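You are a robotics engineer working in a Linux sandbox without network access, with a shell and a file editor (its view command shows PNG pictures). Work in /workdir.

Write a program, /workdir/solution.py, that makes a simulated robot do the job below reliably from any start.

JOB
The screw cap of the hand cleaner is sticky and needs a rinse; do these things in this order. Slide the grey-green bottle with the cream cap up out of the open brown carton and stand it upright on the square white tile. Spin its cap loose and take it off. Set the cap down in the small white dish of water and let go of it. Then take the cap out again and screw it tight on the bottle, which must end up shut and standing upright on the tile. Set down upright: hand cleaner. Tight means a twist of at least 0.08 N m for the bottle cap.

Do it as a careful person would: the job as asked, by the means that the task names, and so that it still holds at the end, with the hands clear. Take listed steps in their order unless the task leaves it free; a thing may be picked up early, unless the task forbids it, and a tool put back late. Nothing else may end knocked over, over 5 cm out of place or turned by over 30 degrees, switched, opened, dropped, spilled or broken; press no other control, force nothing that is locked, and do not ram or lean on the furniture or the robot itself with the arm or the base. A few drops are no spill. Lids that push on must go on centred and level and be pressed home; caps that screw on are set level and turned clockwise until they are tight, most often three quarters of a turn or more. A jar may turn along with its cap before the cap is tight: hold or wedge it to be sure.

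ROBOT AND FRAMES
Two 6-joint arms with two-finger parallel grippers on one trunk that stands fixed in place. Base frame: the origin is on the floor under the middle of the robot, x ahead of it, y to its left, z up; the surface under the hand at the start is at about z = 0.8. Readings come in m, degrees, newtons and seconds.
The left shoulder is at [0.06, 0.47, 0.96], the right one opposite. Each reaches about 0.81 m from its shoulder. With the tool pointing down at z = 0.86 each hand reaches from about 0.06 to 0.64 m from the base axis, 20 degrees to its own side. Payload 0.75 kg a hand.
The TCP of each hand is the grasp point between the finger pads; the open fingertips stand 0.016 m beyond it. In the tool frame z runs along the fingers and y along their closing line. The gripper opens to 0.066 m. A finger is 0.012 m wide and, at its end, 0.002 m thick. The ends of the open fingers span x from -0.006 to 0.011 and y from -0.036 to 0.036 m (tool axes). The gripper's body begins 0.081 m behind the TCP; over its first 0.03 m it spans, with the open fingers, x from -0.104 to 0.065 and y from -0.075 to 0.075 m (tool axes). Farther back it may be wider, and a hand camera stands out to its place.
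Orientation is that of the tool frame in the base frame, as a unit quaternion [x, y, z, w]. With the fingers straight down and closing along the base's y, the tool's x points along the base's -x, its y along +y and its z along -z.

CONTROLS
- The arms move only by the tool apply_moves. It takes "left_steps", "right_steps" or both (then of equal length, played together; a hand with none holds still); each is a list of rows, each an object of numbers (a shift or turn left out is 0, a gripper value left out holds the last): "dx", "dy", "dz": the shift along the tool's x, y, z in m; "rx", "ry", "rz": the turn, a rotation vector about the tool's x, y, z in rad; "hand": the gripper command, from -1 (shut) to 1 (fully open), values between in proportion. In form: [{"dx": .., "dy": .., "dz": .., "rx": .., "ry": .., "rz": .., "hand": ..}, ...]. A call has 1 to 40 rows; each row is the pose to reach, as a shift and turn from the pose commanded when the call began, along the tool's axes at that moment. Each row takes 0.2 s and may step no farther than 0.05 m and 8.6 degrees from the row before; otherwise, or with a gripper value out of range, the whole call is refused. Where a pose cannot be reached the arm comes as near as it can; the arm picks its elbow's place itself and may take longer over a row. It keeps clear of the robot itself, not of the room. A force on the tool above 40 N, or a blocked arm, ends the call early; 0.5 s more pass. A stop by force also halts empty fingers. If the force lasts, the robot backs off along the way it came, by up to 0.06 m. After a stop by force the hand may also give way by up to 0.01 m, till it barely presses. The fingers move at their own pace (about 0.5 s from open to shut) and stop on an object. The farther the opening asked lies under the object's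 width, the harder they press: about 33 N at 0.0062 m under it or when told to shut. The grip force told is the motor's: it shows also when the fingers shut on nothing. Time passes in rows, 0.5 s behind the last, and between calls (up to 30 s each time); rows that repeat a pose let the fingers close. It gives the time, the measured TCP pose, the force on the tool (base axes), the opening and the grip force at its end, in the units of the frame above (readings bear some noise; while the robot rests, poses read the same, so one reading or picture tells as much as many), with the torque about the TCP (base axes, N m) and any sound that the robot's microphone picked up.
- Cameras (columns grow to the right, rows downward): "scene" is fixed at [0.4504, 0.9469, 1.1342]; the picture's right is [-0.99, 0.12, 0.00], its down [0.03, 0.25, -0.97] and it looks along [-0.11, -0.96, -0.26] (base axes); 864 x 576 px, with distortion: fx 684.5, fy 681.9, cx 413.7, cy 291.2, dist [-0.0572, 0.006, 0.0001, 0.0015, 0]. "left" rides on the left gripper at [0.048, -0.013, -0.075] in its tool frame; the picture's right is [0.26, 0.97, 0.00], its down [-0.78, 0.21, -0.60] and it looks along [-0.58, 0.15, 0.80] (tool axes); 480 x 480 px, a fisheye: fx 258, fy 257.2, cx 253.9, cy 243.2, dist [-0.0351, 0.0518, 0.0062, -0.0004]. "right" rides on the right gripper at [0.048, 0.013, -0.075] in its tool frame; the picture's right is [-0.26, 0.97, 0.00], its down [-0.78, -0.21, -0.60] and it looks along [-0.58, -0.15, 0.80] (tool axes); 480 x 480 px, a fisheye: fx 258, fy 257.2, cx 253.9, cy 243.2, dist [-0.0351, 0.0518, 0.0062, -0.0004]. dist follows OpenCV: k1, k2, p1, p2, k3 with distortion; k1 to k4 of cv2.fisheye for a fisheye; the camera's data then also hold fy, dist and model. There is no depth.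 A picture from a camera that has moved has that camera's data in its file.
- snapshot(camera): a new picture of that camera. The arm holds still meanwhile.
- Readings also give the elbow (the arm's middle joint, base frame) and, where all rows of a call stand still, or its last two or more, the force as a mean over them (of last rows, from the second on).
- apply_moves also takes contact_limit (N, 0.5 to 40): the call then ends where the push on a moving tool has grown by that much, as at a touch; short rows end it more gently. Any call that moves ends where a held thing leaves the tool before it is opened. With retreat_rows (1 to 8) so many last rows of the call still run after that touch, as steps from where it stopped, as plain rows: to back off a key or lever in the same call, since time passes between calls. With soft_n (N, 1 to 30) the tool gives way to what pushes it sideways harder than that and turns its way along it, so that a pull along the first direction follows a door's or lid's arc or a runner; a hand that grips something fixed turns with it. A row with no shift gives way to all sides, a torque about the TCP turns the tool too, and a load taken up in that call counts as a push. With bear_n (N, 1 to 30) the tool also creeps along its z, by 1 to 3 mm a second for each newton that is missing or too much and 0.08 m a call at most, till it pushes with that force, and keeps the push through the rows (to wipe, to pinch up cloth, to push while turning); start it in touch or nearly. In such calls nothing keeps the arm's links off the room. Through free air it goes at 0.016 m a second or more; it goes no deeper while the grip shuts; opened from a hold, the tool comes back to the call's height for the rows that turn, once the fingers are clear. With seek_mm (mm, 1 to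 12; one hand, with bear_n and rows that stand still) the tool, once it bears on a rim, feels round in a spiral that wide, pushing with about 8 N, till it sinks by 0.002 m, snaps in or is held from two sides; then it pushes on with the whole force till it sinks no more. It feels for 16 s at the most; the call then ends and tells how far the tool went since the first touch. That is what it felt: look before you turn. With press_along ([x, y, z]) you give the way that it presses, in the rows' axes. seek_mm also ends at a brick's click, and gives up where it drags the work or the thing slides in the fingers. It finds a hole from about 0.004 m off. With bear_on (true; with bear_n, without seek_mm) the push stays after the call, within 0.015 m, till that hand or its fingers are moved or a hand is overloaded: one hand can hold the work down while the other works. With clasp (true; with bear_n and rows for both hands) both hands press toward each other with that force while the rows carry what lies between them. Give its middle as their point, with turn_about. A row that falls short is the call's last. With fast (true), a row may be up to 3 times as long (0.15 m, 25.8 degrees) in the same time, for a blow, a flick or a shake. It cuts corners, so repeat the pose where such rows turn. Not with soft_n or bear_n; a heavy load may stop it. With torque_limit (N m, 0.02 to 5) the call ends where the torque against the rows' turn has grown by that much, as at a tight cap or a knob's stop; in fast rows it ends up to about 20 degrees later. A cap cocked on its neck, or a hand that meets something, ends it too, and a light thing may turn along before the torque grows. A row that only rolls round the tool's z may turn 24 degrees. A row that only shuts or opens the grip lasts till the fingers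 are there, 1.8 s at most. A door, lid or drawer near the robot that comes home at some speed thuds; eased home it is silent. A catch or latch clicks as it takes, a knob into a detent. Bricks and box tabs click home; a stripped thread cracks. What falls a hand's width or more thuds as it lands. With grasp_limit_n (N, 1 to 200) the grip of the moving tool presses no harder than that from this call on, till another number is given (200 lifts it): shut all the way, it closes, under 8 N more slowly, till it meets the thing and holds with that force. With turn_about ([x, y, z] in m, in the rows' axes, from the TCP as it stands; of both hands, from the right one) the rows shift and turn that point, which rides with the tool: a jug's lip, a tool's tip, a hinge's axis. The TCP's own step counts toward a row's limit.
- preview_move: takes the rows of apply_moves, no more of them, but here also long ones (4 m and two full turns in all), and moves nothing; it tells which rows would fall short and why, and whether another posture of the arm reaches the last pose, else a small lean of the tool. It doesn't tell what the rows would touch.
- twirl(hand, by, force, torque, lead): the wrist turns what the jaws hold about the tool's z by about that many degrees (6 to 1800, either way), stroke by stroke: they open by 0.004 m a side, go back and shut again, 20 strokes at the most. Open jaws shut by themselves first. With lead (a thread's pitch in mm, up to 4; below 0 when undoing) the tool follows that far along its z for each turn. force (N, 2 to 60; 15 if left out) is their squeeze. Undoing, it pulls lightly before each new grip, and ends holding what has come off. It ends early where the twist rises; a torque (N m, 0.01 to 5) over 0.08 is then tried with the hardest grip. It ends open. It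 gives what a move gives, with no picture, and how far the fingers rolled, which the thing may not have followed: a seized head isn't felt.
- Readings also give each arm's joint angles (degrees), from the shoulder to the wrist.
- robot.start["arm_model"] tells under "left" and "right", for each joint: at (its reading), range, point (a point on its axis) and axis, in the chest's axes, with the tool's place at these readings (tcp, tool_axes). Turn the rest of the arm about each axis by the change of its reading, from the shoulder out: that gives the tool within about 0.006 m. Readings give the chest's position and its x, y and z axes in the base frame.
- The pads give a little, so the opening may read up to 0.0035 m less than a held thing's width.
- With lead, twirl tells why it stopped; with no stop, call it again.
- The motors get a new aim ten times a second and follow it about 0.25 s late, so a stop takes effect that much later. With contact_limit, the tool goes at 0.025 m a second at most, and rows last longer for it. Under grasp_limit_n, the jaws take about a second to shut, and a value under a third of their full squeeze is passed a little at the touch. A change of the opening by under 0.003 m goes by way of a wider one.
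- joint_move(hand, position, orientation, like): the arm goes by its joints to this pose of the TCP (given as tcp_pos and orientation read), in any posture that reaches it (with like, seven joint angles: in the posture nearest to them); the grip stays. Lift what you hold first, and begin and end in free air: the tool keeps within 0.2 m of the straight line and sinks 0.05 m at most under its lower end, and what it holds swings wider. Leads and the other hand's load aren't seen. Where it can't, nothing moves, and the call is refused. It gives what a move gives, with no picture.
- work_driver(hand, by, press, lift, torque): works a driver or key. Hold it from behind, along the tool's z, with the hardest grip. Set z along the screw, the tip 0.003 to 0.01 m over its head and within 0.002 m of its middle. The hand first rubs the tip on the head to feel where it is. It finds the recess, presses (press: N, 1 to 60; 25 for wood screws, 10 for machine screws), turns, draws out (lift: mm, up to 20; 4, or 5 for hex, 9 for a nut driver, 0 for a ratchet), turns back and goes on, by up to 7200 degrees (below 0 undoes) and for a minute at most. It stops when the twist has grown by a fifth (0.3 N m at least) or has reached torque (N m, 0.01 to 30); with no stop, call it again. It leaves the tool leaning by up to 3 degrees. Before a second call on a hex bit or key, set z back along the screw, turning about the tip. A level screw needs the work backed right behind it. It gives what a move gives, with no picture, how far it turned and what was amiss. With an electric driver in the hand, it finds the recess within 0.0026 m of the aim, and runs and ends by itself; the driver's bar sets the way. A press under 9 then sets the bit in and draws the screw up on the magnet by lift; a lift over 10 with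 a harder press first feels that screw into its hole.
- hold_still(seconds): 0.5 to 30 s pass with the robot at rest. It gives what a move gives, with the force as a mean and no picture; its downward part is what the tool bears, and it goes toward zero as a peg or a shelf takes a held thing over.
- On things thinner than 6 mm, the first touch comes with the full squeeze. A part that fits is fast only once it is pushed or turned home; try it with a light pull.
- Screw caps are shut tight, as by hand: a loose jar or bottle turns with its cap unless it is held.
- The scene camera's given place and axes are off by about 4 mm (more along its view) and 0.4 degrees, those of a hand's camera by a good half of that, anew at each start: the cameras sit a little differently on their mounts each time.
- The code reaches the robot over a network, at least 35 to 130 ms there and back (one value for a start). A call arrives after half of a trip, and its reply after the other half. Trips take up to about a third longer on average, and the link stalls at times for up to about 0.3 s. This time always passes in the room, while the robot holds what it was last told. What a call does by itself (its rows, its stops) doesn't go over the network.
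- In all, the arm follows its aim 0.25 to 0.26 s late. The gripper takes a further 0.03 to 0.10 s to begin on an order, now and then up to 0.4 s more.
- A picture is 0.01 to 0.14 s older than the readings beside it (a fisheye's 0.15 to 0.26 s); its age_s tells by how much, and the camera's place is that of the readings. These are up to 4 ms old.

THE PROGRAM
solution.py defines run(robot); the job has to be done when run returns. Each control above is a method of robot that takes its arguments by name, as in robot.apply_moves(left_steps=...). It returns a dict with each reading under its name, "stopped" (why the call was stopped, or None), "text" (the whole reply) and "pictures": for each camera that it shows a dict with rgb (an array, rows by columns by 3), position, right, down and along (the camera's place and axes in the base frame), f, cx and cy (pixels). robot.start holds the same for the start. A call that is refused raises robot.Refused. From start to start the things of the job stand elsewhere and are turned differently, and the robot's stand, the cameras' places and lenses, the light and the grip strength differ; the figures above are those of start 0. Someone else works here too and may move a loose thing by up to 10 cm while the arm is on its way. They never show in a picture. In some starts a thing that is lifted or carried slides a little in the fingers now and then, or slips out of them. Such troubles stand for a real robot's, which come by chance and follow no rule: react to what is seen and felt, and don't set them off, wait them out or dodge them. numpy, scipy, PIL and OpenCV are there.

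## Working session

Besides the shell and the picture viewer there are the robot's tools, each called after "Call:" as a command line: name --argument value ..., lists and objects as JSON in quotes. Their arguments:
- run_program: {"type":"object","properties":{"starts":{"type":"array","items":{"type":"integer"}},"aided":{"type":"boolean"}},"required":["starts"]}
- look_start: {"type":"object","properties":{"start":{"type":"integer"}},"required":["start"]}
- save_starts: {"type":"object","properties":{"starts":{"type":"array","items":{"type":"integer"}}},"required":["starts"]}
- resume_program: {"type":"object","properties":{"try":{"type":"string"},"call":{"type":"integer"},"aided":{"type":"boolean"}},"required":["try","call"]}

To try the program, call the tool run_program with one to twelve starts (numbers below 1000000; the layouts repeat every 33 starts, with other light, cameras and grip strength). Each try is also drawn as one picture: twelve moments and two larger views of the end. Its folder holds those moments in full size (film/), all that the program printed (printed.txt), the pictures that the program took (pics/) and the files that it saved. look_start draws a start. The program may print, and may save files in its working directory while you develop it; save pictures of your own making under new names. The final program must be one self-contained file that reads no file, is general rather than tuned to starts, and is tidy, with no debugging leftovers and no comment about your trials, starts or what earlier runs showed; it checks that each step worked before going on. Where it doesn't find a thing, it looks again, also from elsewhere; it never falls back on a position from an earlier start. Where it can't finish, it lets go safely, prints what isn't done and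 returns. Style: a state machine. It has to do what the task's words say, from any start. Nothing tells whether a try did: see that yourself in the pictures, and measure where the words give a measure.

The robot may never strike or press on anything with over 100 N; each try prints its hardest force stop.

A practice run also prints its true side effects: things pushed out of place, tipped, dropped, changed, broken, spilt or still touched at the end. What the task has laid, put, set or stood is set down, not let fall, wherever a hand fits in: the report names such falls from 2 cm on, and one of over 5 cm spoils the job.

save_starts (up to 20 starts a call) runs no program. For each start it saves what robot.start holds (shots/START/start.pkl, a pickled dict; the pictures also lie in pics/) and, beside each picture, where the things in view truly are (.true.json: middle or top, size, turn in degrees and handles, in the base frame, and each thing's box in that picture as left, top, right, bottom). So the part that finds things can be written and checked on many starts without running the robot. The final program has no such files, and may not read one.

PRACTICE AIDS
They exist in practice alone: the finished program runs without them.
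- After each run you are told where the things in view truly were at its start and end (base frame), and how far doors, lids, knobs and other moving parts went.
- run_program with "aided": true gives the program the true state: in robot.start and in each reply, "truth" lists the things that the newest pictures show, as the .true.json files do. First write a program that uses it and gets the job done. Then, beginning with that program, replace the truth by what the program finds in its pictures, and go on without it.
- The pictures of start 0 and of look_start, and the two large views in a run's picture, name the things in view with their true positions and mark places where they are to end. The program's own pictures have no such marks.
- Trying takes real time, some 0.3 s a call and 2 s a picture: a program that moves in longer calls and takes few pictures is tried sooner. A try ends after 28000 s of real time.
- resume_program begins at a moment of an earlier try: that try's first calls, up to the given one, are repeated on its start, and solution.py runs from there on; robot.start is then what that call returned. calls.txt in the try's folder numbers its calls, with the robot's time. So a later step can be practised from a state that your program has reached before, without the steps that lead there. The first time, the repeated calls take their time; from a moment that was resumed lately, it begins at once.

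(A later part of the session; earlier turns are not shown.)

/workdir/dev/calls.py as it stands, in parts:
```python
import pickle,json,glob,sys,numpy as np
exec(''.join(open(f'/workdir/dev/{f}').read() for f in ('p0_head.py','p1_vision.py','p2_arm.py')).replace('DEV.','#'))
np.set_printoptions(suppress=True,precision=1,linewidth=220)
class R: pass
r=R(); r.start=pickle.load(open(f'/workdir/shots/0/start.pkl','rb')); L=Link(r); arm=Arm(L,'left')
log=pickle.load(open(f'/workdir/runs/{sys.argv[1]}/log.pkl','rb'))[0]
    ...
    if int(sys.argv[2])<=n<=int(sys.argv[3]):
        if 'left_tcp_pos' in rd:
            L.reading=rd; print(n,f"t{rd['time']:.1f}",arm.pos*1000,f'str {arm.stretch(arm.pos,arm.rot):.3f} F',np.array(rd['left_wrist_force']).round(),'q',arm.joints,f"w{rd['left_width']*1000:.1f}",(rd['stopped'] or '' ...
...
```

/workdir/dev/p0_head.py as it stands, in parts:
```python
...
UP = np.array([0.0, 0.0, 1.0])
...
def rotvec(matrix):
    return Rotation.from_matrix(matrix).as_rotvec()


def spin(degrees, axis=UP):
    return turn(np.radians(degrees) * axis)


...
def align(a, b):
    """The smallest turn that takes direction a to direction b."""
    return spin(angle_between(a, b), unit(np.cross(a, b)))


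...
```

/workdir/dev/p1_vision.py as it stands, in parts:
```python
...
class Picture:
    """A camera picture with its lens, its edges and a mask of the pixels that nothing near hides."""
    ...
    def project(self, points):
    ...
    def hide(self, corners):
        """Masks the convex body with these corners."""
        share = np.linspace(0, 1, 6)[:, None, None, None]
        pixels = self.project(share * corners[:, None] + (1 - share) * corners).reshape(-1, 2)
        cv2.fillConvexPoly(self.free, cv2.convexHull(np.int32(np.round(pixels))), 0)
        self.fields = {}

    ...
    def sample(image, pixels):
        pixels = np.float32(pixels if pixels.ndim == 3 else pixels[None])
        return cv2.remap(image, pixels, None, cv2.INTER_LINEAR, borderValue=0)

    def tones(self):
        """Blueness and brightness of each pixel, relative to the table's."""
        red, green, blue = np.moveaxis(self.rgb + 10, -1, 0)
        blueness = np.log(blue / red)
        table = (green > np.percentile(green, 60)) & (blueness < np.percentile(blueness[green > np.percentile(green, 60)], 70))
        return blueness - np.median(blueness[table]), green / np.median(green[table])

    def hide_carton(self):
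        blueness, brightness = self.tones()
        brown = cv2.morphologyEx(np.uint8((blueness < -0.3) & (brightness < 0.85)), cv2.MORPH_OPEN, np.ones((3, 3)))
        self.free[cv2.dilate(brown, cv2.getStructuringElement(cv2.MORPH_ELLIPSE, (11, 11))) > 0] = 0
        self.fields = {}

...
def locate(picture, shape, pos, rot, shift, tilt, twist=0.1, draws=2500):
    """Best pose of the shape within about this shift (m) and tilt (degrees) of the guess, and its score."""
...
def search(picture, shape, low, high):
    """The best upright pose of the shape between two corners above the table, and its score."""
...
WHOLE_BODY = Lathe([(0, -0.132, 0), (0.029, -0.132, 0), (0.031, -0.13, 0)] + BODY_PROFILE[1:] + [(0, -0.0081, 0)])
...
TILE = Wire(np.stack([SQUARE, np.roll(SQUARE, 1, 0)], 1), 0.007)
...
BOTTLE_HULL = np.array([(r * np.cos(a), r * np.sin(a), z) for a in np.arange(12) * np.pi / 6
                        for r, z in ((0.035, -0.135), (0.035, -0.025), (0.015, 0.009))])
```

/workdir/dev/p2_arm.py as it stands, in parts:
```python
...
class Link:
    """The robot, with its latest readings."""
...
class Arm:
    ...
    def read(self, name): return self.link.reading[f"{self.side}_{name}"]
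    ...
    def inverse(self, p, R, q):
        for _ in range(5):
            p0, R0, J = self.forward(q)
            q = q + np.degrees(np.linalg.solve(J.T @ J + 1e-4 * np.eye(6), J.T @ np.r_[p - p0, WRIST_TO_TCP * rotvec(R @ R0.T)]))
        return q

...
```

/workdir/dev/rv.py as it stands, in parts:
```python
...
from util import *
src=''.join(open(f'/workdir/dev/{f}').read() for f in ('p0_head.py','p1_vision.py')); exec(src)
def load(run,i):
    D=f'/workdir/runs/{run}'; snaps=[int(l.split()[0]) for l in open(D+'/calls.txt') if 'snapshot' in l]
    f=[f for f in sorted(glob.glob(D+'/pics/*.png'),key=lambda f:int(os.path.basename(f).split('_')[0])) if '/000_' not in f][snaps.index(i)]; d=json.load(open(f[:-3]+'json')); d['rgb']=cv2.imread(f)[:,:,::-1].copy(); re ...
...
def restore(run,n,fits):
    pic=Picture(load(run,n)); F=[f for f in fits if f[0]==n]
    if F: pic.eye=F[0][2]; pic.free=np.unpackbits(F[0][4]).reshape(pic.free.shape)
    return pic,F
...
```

```bash
cd /workdir/dev; cat > t24.py <<'EOF'
# placement estimates: variants, on survey and miss pictures
import sys; sys.argv=sys.argv[:1]
from rv import *
import re
np.set_printoptions(suppress=True,precision=0,linewidth=200)
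E={}
for run in sorted(os.listdir('/workdir/runs')):
    if run[:3] not in ('017','018'): continue
    log,fits=pickle.load(open(f'/workdir/runs/{run}/log.pkl','rb')); txt=open(f'/workdir/runs/{run}/out.txt').read()
    ns=sorted({f[0] for f in fits if f[1]=='TILE'})[:9]
    for n in ns:
        e=[e for e in log if e[0]==n][0]; T=e[2]['truth']
        t=np.array(T['tile']['centre']); b=np.array(T['bottle']['centre'])
        if np.linalg.norm((t-b)[:2])>0.1: continue
        pic,F=restore(run,n,fits); B=[f for f in F if f[1]!='TILE']
        if not B: continue
        pic=Picture(pic.data); pic.eye=F[0][2]
        rise=b[2]-0.871; 
        c,r,sc=locate(pic,WHOLE_BODY,B[0][5],B[0][6],0.008,3,draws=2500)
        pic.hide(BOTTLE_HULL@r.T+c); pic.hide_carton()
        p,R,st=search(pic,TILE,(*(t[:2]-0.12),0.806),t[:2]+0.12)
        if p is None or st<0.6 or sc<0.55: print(run,n,e[1],'skip',round(sc,2),round(st,2)); continue
        L=align(UP,R[:,2]); true=(b-t)[:2]
        def ray(foot,h):
            eye,f=(pic.eye-p)@L,(foot-p)@L
            return (eye+(f-eye)*(eye[2]-h)/(eye[2]-f[2]))[:2]
        foot=c-0.132*r[:,2]
        V=dict(cap=((c-p)@L)[:2],foot=((foot-p)@L)[:2],rayfoot=ray(foot,rise),raycap=ray(B[0][5]-0.132*R[:,2],rise))
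        kind=e[1][5:]+(' stand' if rise<0.004 else ' low' if rise<0.06 else ' high')
        for k,v in V.items(): E.setdefault((kind,k),[]).append((v-true)*1000)
for (kind,k),v in sorted(E.items()): v=np.array(v); print(f'{kind:12s}{k:8s}',len(v),'mean',v.mean(0),'sd',v.std(0),'max',np.linalg.norm(v,axis=1).max().round())
EOF
python t24.py
```

```text
017_start1 22 snap left skip 0.44 0.74
017_start10 173 snap left skip 0.4 0.82
017_start10 180 snap left skip 0.41 0
017_start10 187 snap left skip 0.4 0
017_start10 194 snap left skip 0.41 0.73
017_start19 153 snap right skip 0.83 0.59
017_start21 24 snap right skip 0.49 0.86
017_start21 59 snap right skip 0.47 0.72
017_start22 34 snap left skip 0.84 0.6
018_start18 19 snap left skip 0.3 0.76
018_start4 21 snap left skip 0.25 0.7
018_start6 24 snap right skip 0.61 0.59
left high   cap      3 mean [ 3. -1.] sd [6. 3.] max 11.0
left high   foot     3 mean [ 2. -1.] sd [5. 2.] max 9.0
left high   raycap   3 mean [ 4. -4.] sd [5. 2.] max 12.0
left high   rayfoot  3 mean [ 4. -4.] sd [5. 2.] max 10.0
left low    cap      5 mean [ 5. -4.] sd [2. 7.] max 13.0
left low    foot     5 mean [ 7. -4.] sd [4. 6.] max 16.0
left low    raycap   5 mean [1. 1.] sd [5. 2.] max 10.0
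left low    rayfoot  5 mean [2. 3.] sd [3. 7.] max 17.0
left stand  cap      32 mean [ 6. -5.] sd [3. 6.] max 20.0
left stand  foot     32 mean [ 5. -4.] sd [5. 5.] max 20.0
left stand  raycap   32 mean [ 4. -3.] sd [4. 5.] max 16.0
left stand  rayfoot  32 mean [ 2. -1.] sd [2. 4.] max 14.0
right high  cap      13 mean [ 4. -2.] sd [ 6. 11.] max 20.0
right high  foot     13 mean [ 1. -6.] sd [ 7. 12.] max 32.0
right high  raycap   13 mean [11.  7.] sd [8. 7.] max 30.0
right high  rayfoot  13 mean [8. 3.] sd [5. 2.] max 19.0
right low   cap      15 mean [11.  2.] sd [3. 7.] max 21.0
right low   foot     15 mean [9. 8.] sd [5. 8.] max 25.0
right low   raycap   15 mean [ 8. -3.] sd [5. 5.] max 20.0
right low   rayfoot  15 mean [5. 3.] sd [3. 3.] max 11.0
right stand cap      6 mean [6. 7.] sd [4. 4.] max 17.0
right stand foot     6 mean [5. 7.] sd [4. 4.] max 16.0
right stand raycap   6 mean [1. 2.] sd [3. 3.] max 7.0
right stand rayfoot  6 mean [1. 2.] sd [2. 1.] max 6.0
scene low   cap      7 mean [-0.  1.] sd [3. 4.] max 11.0
scene low   foot     7 mean [-2.  1.] sd [3. 5.] max 12.0
scene low   raycap   7 mean [-1. -2.] sd [2. 3.] max 8.0
scene low   rayfoot  7 mean [-3. -2.] sd [3. 4.] max 8.0
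```

```bash
cd /workdir/dev; cat > t25.py <<'EOF'
# tones on the bottle fits
import sys; sys.argv=sys.argv[:1]
from rv import *
np.set_printoptions(suppress=True,precision=2,linewidth=200)
P=np.array([(r*np.cos(a),r*np.sin(a),z) for a in np.arange(8)*np.pi/4 for r,z in ((0.024,-0.03),(0.024,-0.055))])
rows=[]
for run in sorted(os.listdir('/workdir/runs')):
    if run[:3] not in ('017','018'): continue
    log,fits=pickle.load(open(f'/workdir/runs/{run}/log.pkl','rb')); txt=open(f'/workdir/runs/{run}/out.txt').read()
    import re
    ns=sorted({int(n) for n in re.findall(r'\[(\d+)\]   (?:scan (?:BO|WH)|see WH)',txt)})[:22]
    for n in ns:
        e=[e for e in log if e[0]==n][0]; T=e[2]['truth']
        pic,F=restore(run,n,fits); B=[f for f in F if f[1] in('BODY','BOTTLE','WHOLE_BODY')]
        if not B: continue
        f=B[0]; bl,br=pic.tones(); px=pic.project(P@f[6].T+f[5])
        rgb=pic.sample(pic.rgb,px)[0]; green=np.log((rgb[:,1]+10)/(rgb[:,0]+10))
        b,l=pic.sample(bl,px)[0],pic.sample(br,px)[0]
        err=np.linalg.norm(f[5]-np.array(T['bottle']['centre'])-[0,0,0.067])
        rows.append((run,n,e[1][5:],f[1],f[7],err,np.percentile(l,[10,50,90]),np.percentile(b,[10,50,90])))
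good=[r for r in rows if r[5]<0.05]
print(len(good)); 
for k in (6,7): print(np.percentile([r[k] for r in good],[0,5,50,95,100],axis=0).T)
for r in rows:
    if r[5]>=0.05 or r[6][1]>0.7: print(*r[:4],round(r[4],2),round(r[5]*1000),r[6],r[7])
EOF
python t25.py
```

```text
187
[[0.31 0.44 0.61 0.74 0.85]
 [0.34 0.54 0.71 0.92 0.97]
 [0.57 0.63 0.96 1.2  1.32]]
[[-0.24 -0.19 -0.12 -0.07 -0.06]
 [-0.13 -0.12 -0.08 -0.06 -0.  ]
 [-0.11 -0.09 -0.05 -0.    0.02]]
017_start1 3 right BOTTLE 0.83 13 [0.53 0.73 1.03] [-0.17 -0.1  -0.01]
017_start1 6 right BOTTLE 0.82 14 [0.51 0.7  1.02] [-0.12 -0.08 -0.01]
017_start1 32 left BOTTLE 0.78 14 [0.64 0.71 0.96] [-0.16 -0.09 -0.03]
017_start1 35 left BOTTLE 0.88 4 [0.67 0.71 0.98] [-0.19 -0.08 -0.06]
017_start1 123 left BODY 0.84 4 [0.68 0.72 0.76] [-0.1  -0.08 -0.06]
017_start1 216 left BOTTLE 0.74 11 [0.65 0.71 0.93] [-0.14 -0.08 -0.02]
017_start10 3 right BOTTLE 0.76 17 [0.53 0.75 1.01] [-0.16 -0.12 -0.08]
017_start10 6 left BOTTLE 0.65 25 [0.55 0.76 0.97] [-0.11 -0.09 -0.05]
017_start10 33 left BOTTLE 0.75 49 [0.72 0.8  1.  ] [-0.12 -0.1  -0.05]
017_start10 151 left BODY 0.9 6 [0.68 0.7  0.8 ] [-0.1  -0.07 -0.05]
017_start10 173 left BODY 0.73 201 [0.91 1.08 1.36] [-0.02  0.05  0.18]
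017_start10 176 left BODY 0.48 200 [1.44 1.44 1.44] [0.31 0.31 0.31]
017_start10 180 left BODY 0.71 201 [0.84 1.07 1.37] [-0.03  0.03  0.17]
017_start10 183 left BODY 0.49 89 [0.62 1.12 1.38] [-0.07  0.07  0.17]
017_start10 187 left BODY 0.72 200 [0.93 1.08 1.36] [-0.02  0.07  0.19]
017_start10 190 left BODY 0.48 201 [1.45 1.45 1.46] [0.31 0.32 0.32]
017_start10 194 left BODY 0.74 200 [0.93 1.08 1.35] [-0.01  0.07  0.19]
017_start10 197 left BODY 0.48 261 [1.43 1.44 1.45] [0.25 0.32 0.32]
017_start13 3 right BOTTLE 0.77 9 [0.54 0.82 1.06] [-0.15 -0.1  -0.05]
017_start13 6 right BOTTLE 0.65 8 [0.54 0.77 0.97] [-0.11 -0.07 -0.05]
017_start13 38 left BOTTLE 0.8 21 [0.74 0.82 1.01] [-0.1  -0.09 -0.06]
017_start13 207 left BOTTLE 0.78 21 [0.74 0.82 0.98] [-0.1  -0.09 -0.07]
017_start13 248 left BOTTLE 0.78 23 [0.75 0.8  1.01] [-0.1  -0.09 -0.06]
017_start14 3 right BOTTLE 0.76 20 [0.66 0.85 1.13] [-0.17 -0.08 -0.04]
017_start14 7 left BOTTLE 0.79 7 [0.62 0.81 1.03] [-0.06 -0.06 -0.03]
017_start14 26 right BOTTLE 0.75 20 [0.63 0.81 1.12] [-0.15 -0.08 -0.04]
017_start14 29 left BOTTLE 0.73 5 [0.61 0.85 1.27] [-0.06 -0.04  0.02]
017_start14 48 right BOTTLE 0.75 20 [0.63 0.82 1.13] [-0.16 -0.08 -0.03]
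017_start14 51 left BOTTLE 0.7 5 [0.61 0.86 1.27] [-0.06 -0.04  0.01]
017_start14 70 right WHOLE_BODY 0.69 34 [0.51 0.74 0.82] [-0.12 -0.08 -0.04]
017_start14 81 left BOTTLE 0.72 12 [0.72 0.78 0.98] [-0.09 -0.07 -0.04]
017_start14 174 left BODY 0.88 7 [0.68 0.77 0.82] [-0.07 -0.05 -0.03]
017_start14 275 left BOTTLE 0.71 17 [0.72 0.8  0.99] [-0.09 -0.07 -0.03]
017_start19 3 right BOTTLE 0.8 28 [0.5  0.7  0.93] [-0.19 -0.11 -0.06]
017_start19 6 left BOTTLE 0.75 23 [0.73 0.94 1.31] [-0.06 -0.04 -0.  ]
017_start19 38 left BOTTLE 0.77 18 [0.72 0.77 0.97] [-0.08 -0.07 -0.06]
017_start19 227 left BOTTLE 0.77 19 [0.73 0.81 1.05] [-0.09 -0.07 -0.02]
017_start19 278 left BOTTLE 0.76 17 [0.72 0.8  1.01] [-0.08 -0.07 -0.03]
017_start21 6 left BOTTLE 0.63 13 [0.66 0.9  1.13] [-0.07 -0.06 -0.04]
017_start21 32 left BOTTLE 0.75 12 [0.73 0.97 1.2 ] [-0.12 -0.08 -0.01]
017_start21 35 left BOTTLE 0.82 13 [0.72 0.89 1.17] [-0.09 -0.06 -0.01]
017_start21 67 left BOTTLE 0.76 16 [0.74 0.95 1.21] [-0.13 -0.08  0.  ]
017_start21 70 left BOTTLE 0.82 16 [0.72 0.9  1.21] [-0.08 -0.07 -0.03]
017_start21 96 left BOTTLE 0.75 21 [0.73 0.97 1.25] [-0.13 -0.08  0.  ]
017_start21 99 left BOTTLE 0.82 20 [0.71 0.89 1.19] [-0.08 -0.07 -0.03]
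017_start21 126 left BOTTLE 0.52 240 [0.99 1.47 1.62] [0.01 0.14 0.2 ]
017_start21 127 right BOTTLE 0.43 32 [0.75 0.79 0.87] [-0.11 -0.1  -0.07]
017_start22 3 right BOTTLE 0.76 6 [0.52 0.77 1.04] [-0.17 -0.13 -0.04]
017_start22 6 right BOTTLE 0.65 3 [0.56 0.77 1.05] [-0.11 -0.09 -0.05]
017_start22 34 left BOTTLE 0.79 15 [0.71 0.78 0.97] [-0.12 -0.1  -0.04]
017_start22 35 right BOTTLE 0.58 14 [0.68 0.75 0.93] [-0.12 -0.1  -0.07]
017_start22 204 left BOTTLE 0.76 21 [0.71 0.78 1.02] [-0.13 -0.11 -0.01]
017_start22 250 left BOTTLE 0.75 16 [0.73 0.78 0.99] [-0.12 -0.09 -0.01]
017_start30 3 right BOTTLE 0.74 38 [0.56 0.74 1.01] [-0.16 -0.12 -0.06]
017_start30 6 right BOTTLE 0.68 44 [0.58 0.75 0.88] [-0.09 -0.06 -0.05]
017_start30 25 left WHOLE_BODY 0.83 20 [0.59 0.7  0.98] [-0.1  -0.09 -0.01]
017_start30 27 left WHOLE_BODY 0.7 20 [0.55 0.71 0.9 ] [-0.09 -0.08 -0.01]
017_start30 36 left BOTTLE 0.78 20 [0.69 0.82 1.1 ] [-0.11 -0.08  0.02]
017_start30 39 left BOTTLE 0.92 6 [0.69 0.76 1.  ] [-0.15 -0.08 -0.07]
017_start30 137 left BODY 0.88 5 [0.7  0.76 0.8 ] [-0.1  -0.08 -0.07]
017_start30 223 left BOTTLE 0.8 17 [0.69 0.79 1.09] [-0.11 -0.07  0.01]
018_start10 3 right BOTTLE 0.75 17 [0.52 0.75 1.01] [-0.17 -0.12 -0.07]
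018_start10 6 left BOTTLE 0.67 25 [0.55 0.76 0.97] [-0.1  -0.09 -0.06]
018_start10 34 left BOTTLE 0.76 48 [0.71 0.8  1.02] [-0.12 -0.1  -0.05]
018_start10 151 left BODY 0.88 6 [0.68 0.71 0.82] [-0.1  -0.07 -0.04]
018_start10 273 left BOTTLE 0.74 43 [0.7  0.81 1.  ] [-0.12 -0.1  -0.06]
018_start10 276 left BOTTLE 0.82 12 [0.73 0.82 1.09] [-0.1  -0.08 -0.01]
018_start10 303 left BOTTLE 0.74 53 [0.74 0.8  1.  ] [-0.1  -0.08 -0.06]
018_start16 3 right BOTTLE 0.8 12 [0.5  0.79 0.99] [-0.19 -0.12 -0.06]
018_start16 6 left BOTTLE 0.7 12 [0.7  0.94 1.32] [-0.08 -0.06 -0.02]
018_start16 45 left BOTTLE 0.77 13 [0.72 0.78 0.95] [-0.11 -0.09 -0.07]
018_start16 48 left BOTTLE 0.87 3 [0.67 0.73 0.98] [-0.21 -0.08 -0.05]
018_start16 150 left BODY 0.87 3 [0.64 0.7  0.72] [-0.09 -0.07 -0.06]
018_start16 246 left BOTTLE 0.75 12 [0.71 0.79 0.95] [-0.1  -0.09 -0.07]
018_start18 3 right BOTTLE 0.78 34 [0.53 0.76 1.06] [-0.19 -0.11 -0.02]
018_start18 5 right BOTTLE 0.69 28 [0.56 0.77 1.08] [-0.13 -0.08 -0.04]
018_start18 19 left WHOLE_BODY 0.63 66 [0.3  0.32 0.41] [-0.21  0.01  0.03]
018_start18 30 right BOTTLE 0.65 25 [0.71 0.81 1.  ] [-0.1  -0.08 -0.05]
018_start18 33 left BOTTLE 0.85 7 [0.69 0.78 1.01] [-0.13 -0.07 -0.02]
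018_start18 62 left BOTTLE 0.72 14 [0.68 0.78 0.96] [-0.12 -0.1  -0.07]
018_start18 165 left BODY 0.87 112 [0.67 1.12 1.26] [-0.04  0.1   0.17]
018_start18 174 right WHOLE_BODY 0.8 22 [0.69 0.76 1.02] [-0.1  -0.08 -0.03]
018_start18 177 left BODY 0.86 112 [0.76 1.16 1.26] [-0.04  0.11  0.18]
018_start18 231 left BOTTLE 0.48 188 [0.84 1.04 1.28] [-0.03  0.01  0.19]
018_start18 232 right BOTTLE 0.46 21 [0.69 0.78 0.97] [-0.12 -0.08 -0.04]
018_start18 235 left BOTTLE 0.64 177 [0.78 0.98 1.13] [-0.04  0.04  0.2 ]
018_start18 239 left BOTTLE 0.63 153 [0.83 1.03 1.17] [0.09 0.13 0.19]
018_start18 252 left BOTTLE 0.51 190 [0.85 1.03 1.26] [-0.03  0.01  0.19]
018_start18 253 right BOTTLE 0.47 20 [0.69 0.77 0.98] [-0.11 -0.08 -0.04]
018_start21 6 left BOTTLE 0.64 14 [0.66 0.9  1.15] [-0.07 -0.06 -0.04]
018_start21 33 left BOTTLE 0.74 17 [0.84 0.92 1.13] [-0.1  -0.08 -0.05]
018_start21 64 left BOTTLE 0.73 18 [0.85 0.92 1.15] [-0.1  -0.08 -0.05]
018_start21 67 left BOTTLE 0.86 5 [0.68 0.72 1.03] [-0.22 -0.08 -0.06]
018_start21 181 left BODY 0.87 5 [0.68 0.72 0.78] [-0.09 -0.07 -0.05]
018_start21 282 left BOTTLE 0.74 12 [0.84 0.93 1.13] [-0.1  -0.08 -0.05]
018_start21 285 left BOTTLE 0.8 6 [0.68 0.72 1.05] [-0.22 -0.07 -0.05]
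018_start21 346 left BOTTLE 0.75 17 [0.82 0.92 1.15] [-0.1  -0.09 -0.05]
018_start21 349 left BOTTLE 0.82 7 [0.76 0.87 1.23] [-0.1  -0.06  0.02]
018_start21 373 left BOTTLE 0.74 13 [0.85 0.92 1.15] [-0.1  -0.08 -0.04]
018_start27 57 left BOTTLE 0.77 20 [0.67 0.73 0.94] [-0.1  -0.08 -0.03]
018_start27 59 left BOTTLE 0.83 14 [0.65 0.78 1.06] [-0.08 -0.07 -0.01]
018_start27 82 left BOTTLE 0.76 20 [0.66 0.74 0.94] [-0.11 -0.07 -0.02]
018_start27 85 left BOTTLE 0.85 7 [0.64 0.73 0.97] [-0.17 -0.06 -0.02]
018_start27 187 left BODY 0.88 6 [0.68 0.73 0.83] [-0.06 -0.05 -0.03]
018_start27 280 left BOTTLE 0.77 20 [0.67 0.75 1.  ] [-0.13 -0.07 -0.01]
018_start27 283 left BOTTLE 0.83 14 [0.67 0.76 1.08] [-0.08 -0.06 -0.01]
018_start27 305 left BOTTLE 0.76 20 [0.68 0.75 0.95] [-0.1  -0.06 -0.01]
018_start4 3 right BOTTLE 0.81 23 [0.54 0.75 1.06] [-0.18 -0.1  -0.02]
018_start4 21 left WHOLE_BODY 0.56 61 [0.3  0.34 0.52] [-0.53  0.01  0.03]
018_start4 32 right BOTTLE 0.69 34 [0.72 0.76 0.98] [-0.1  -0.08 -0.06]
018_start4 35 left BOTTLE 0.81 6 [0.7  0.78 1.04] [-0.18 -0.08 -0.04]
018_start4 160 left BODY 0.88 111 [0.   0.28 1.28] [-0.02  0.    0.17]
018_start4 169 right WHOLE_BODY 0.78 41 [0.72 0.76 1.02] [-0.09 -0.08 -0.03]
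018_start4 172 left BODY 0.79 7 [0.71 0.78 0.87] [-0.08 -0.06 -0.04]
018_start4 265 right BOTTLE 0.7 32 [0.72 0.77 0.96] [-0.11 -0.08 -0.06]
018_start6 3 right BOTTLE 0.77 14 [0.51 0.73 0.97] [-0.15 -0.1  -0.06]
018_start8 3 right BOTTLE 0.77 20 [0.54 0.78 0.98] [-0.17 -0.1  -0.04]
018_start8 6 left BOTTLE 0.69 19 [0.64 0.88 1.22] [-0.06 -0.05 -0.  ]
018_start8 35 left BOTTLE 0.76 15 [0.73 0.82 0.99] [-0.09 -0.07 -0.05]
018_start8 38 left BOTTLE 0.89 7 [0.71 0.77 1.08] [-0.19 -0.06 -0.04]
018_start8 174 left BODY 0.8 7 [0.69 0.75 0.81] [-0.07 -0.05 -0.04]
018_start8 272 left BOTTLE 0.75 18 [0.74 0.82 0.98] [-0.09 -0.07 -0.04]
```

```bash
cd /workdir/dev; cat > t26.py <<'EOF'
# read-frame error of the bottle as a function of the roll
import sys; runs=sys.argv[1]; sys.argv=sys.argv[:1]
from rv import *
import re
np.set_printoptions(suppress=True,precision=1,linewidth=200,formatter={'float':lambda x:f'{x:5.1f}'})
for run in sorted(os.listdir('/workdir/runs')):
    if not run.startswith(runs): continue
    log,fits=pickle.load(open(f'/workdir/runs/{run}/log.pkl','rb')); txt=open(f'/workdir/runs/{run}/out.txt').read()
    L={e[0]:e for e in log}; G={}
    for m in re.finditer(r'\[(\d+)\]   twisted (-?\d+)',txt):
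        n=int(m[1])-2; F=[f for f in fits if f[0]==n]
        if len(F)<3: continue
        T=L[n][2]['truth']; t=np.array(T['bottle']['centre'])+[0,0,0.067]
        G.setdefault(-int(m[2])//2,[]).append(np.r_[(F[2][5]-t)*1000,np.degrees(rotvec(align(UP,F[0][6][:,2])))[:2]])
    print(run,' | '.join(f'{k}: {np.mean(v,0)}'+(f'sd{np.std(v,0)[:3].max():.1f},{np.std(v,0)[3:].max():.1f}' if len(v)>3 else '') for k,v in sorted(G.items())))
EOF
python t26.py 018
```

```text
018_start10 -36: [ -1.1   0.5   6.4  -4.3   0.3]sd0.3,0.2 | -14: [ -1.6   0.5   4.9  -4.4   1.4] | 14: [ -2.5  -0.8   2.8  -5.7   2.2] | 36: [ -3.1   0.8   0.7  -4.3   2.7]sd0.5,0.2
018_start16 -36: [  1.3  -2.1  -0.4   1.0  -0.3]sd0.3,0.1 | -14: [  0.8  -2.2   0.5   0.6  -0.4] | 14: [  0.7  -2.3   0.4   0.1  -0.5] | 36: [ -0.0  -2.1   0.6  -0.5  -0.6]sd0.3,0.2
018_start18 -36: [  1.5   0.2  -2.8   2.1   0.8]sd0.3,0.1 | -14: [  1.6   1.0  -2.4   1.7   1.0]
018_start21 -36: [ -1.1  -1.2  -4.0   3.0  -1.0]sd0.3,0.1 | -14: [  0.1  -1.1  -2.6   2.9  -0.6] | 14: [  1.5  -0.6  -1.7   2.4  -0.2]sd0.4,0.1 | 36: [  2.3  -0.6  -0.3   2.2  -0.9]sd0.4,0.1
018_start27 -36: [ -1.0   1.1   2.2  -3.5   2.3]sd0.3,0.2 | -14: [ -1.6   0.9   1.2  -4.0   2.4] | 14: [ -1.4   0.6   0.4  -4.4   2.2] | 36: [ -1.0   1.3  -1.2  -4.4   2.0]sd0.3,0.1
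018_start4 -36: [  0.4  -4.4  -4.0   3.5  -2.7]sd0.3,0.1 | -14: [  1.3  -4.8  -2.3   3.1  -2.7] | 14: [  2.1  -4.1  -0.6   2.8  -2.9] | 36: [  2.2  -4.0   1.3   2.5  -3.5]sd0.3,0.2
018_start6 -36: [  2.4   0.6  -2.2   1.6   0.6]sd0.4,0.1 | -14: [  2.5   1.3  -1.5   1.1   0.5] | 14: [  1.1   1.2  -1.3   0.9   0.4] | 36: [  1.1   1.6  -1.1   0.6   0.2]sd0.3,0.1
018_start8 -36: [  2.8  -2.6  -2.3   2.6  -2.7]sd0.4,0.2 | -14: [  2.4  -3.0  -2.0   2.4  -2.3] | 14: [  1.9  -2.5  -1.6   2.1  -2.1] | 36: [  1.4  -2.8  -1.6   2.0  -1.9]sd0.5,0.1
```

```bash
cd /workdir/dev; cat > t27.py <<'EOF'
# joint errors at the end of strokes
import pickle,sys,re,numpy as np
exec(''.join(open(f'/workdir/dev/{f}').read() for f in ('p0_head.py','p1_vision.py','p2_arm.py')).replace('DEV.','#'))
np.set_printoptions(suppress=True,linewidth=220,formatter={'float':lambda x:f'{x:5.2f}'})
class R: pass
r=R(); r.start=pickle.load(open(f'/workdir/shots/0/start.pkl','rb')); L=Link(r); arm=Arm(L,'left')
for run in sys.argv[1:]:
    log,fits=pickle.load(open(f'/workdir/runs/{run}/log.pkl','rb')); D={e[0]:e[2] for e in log}; txt=open(f'/workdir/runs/{run}/out.txt').read()
    G={}
    for m in re.finditer(r'\[(\d+)\]   twisted (-?\d+)',txt):
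        n,sw=int(m[1]),int(m[2]); F=[f for f in fits if f[0]==n-2]
        k=n-3
        while 'left_tcp_pos' not in D[k]: k-=1
        L.reading=D[k]; p0,R0,q0=arm.pos,arm.rot,arm.joints; c=p0+R0@[0.0008,0,0.012]; S=spin(sw,F[0][6][:,2])
        q=q0
        for f in np.linspace(0,1,6): S=spin(sw*f,F[0][6][:,2]); q=arm.inverse(c+S@(p0-c),S@R0,q)
        L.reading=D[n-1]; q1=arm.joints; L.reading=D[n]
        G.setdefault(sw,[]).append(np.r_[q-q0,q1-q0,arm.joints-q])
    print(run)
    for k,v in sorted(G.items()): v=np.median(v,0); print(' ',k,'move',v[:6].round(),'press',v[6:12],'end',v[12:])
EOF
python t27.py 018_start21 018_start10 018_start4 018_start8 018_start27
```

```text
018_start21
  -72 move [-11.00 -1.00  0.00 32.00 -1.00 -90.00] press [ 0.03  0.07 -0.11 -0.10  0.16 -0.03] end [ 0.01  0.10  0.62 -0.12 -0.04 -0.05]
  -28 move [-2.00 -0.00  0.00  6.00 -0.00 -31.00] press [-0.07  0.06  0.24  0.03 -0.03 -0.08] end [-0.01 -0.01  0.76 -0.06  0.16  0.79]
  28 move [ 4.00 -0.00  0.00 -11.00 -0.00 34.00] press [-0.01  0.12  0.29 -0.15  0.15 -0.27] end [-0.21  0.02  0.31 -0.01  0.12 -0.86]
  72 move [10.00  0.00  1.00 -32.00  0.00 90.00] press [ 0.02  0.07 -0.09 -0.13  0.14  0.15] end [ 0.08 -0.30 -0.01 -0.47 -0.16  0.16]
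018_start10
  -72 move [-6.00  0.00  1.00 18.00 -0.00 -82.00] press [-0.03 -0.07  0.27  0.12 -0.05 -0.09] end [-0.04 -0.69  0.26  0.02 -0.14 -0.06]
  -28 move [-0.00 -0.00  0.00  1.00 -0.00 -28.00] press [-0.00 -0.12  0.39 -0.03 -0.20  0.03] end [-0.04 -0.41  0.95 -0.09 -0.40  0.93]
  28 move [ 2.00 -0.00  0.00 -6.00 -0.00 31.00] press [ 0.10 -0.15  0.43 -0.19 -0.22  0.15] end [ 0.14  0.08  0.50 -0.26  0.19 -0.17]
  72 move [ 7.00 -0.00 -0.00 -21.00 -1.00 84.00] press [ 0.03  0.10 -0.18 -0.19  0.19  0.23] end [ 0.06  0.20  0.66  0.02  0.14 -0.06]
018_start4
  -72 move [-7.00 -0.00 -0.00 20.00 -1.00 -83.00] press [ 0.04  0.04 -0.03 -0.14  0.04  0.18] end [ 0.18  0.29  0.41 -0.12  0.02  0.43]
  -28 move [-2.00 -0.00  0.00  6.00 -0.00 -31.00] press [-0.07  0.02  0.01  0.16  0.14  0.08] end [-0.18 -0.12  0.77  0.07  0.22  0.76]
  28 move [ 2.00  0.00 -0.00 -7.00  0.00 32.00] press [-0.01 -0.04  0.63 -0.02 -0.27  0.17] end [-0.09 -0.18  0.79  0.25  0.12 -0.35]
  72 move [ 7.00  0.00  0.00 -21.00  0.00 83.00] press [-0.01  0.03 -0.03  0.00  0.12 -0.04] end [-0.09 -0.58  0.14 -0.38 -0.43 -0.15]
018_start8
  -72 move [-1.00 -0.00  0.00  4.00 -1.00 -74.00] press [ 0.01 -0.03  0.03 -0.07 -0.17  0.01] end [ 0.02 -0.09  0.44 -0.26 -0.45  0.40]
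  -28 move [ 0.00 -0.00  0.00 -0.00 -0.00 -28.00] press [-0.04 -0.04  0.37  0.28 -0.28  0.20] end [-0.11  0.13  0.44  0.40 -0.06  0.94]
  28 move [ 0.00 -0.00  0.00 -1.00 -0.00 28.00] press [ 0.04  0.05  0.13 -0.05  0.07 -0.02] end [ 0.14  0.20  0.35  0.32  0.25 -0.84]
  72 move [ 2.00  0.00  0.00 -5.00 -0.00 74.00] press [ 0.12  0.06  0.02 -0.18 -0.00  0.03] end [ 0.14 -0.07  0.08 -0.20 -0.07 -0.12]
018_start27
  -72 move [-4.00  0.00  0.00 11.00  0.00 -78.00] press [-0.00  0.07 -0.06 -0.04  0.02 -0.01] end [ 0.07 -0.33  0.37  0.02 -0.32  0.28]
  -28 move [-0.00  0.00  0.00  1.00 -0.00 -29.00] press [ 0.01  0.01  0.07 -0.16  0.15 -0.03] end [-0.07  0.09  0.31 -0.53  0.24  0.90]
  28 move [ 2.00 -0.00 -0.00 -4.00 -0.00 30.00] press [-0.04 -0.00  0.19 -0.03 -0.06 -0.18] end [-0.18  0.04  0.83  0.00 -0.07 -0.41]
  72 move [ 6.00 -0.00 -0.00 -15.00 -0.00 80.00] press [-0.03  0.04  0.02  0.01 -0.11  0.00] end [-0.06  0.23  0.26  0.12  0.13 -0.10]
```

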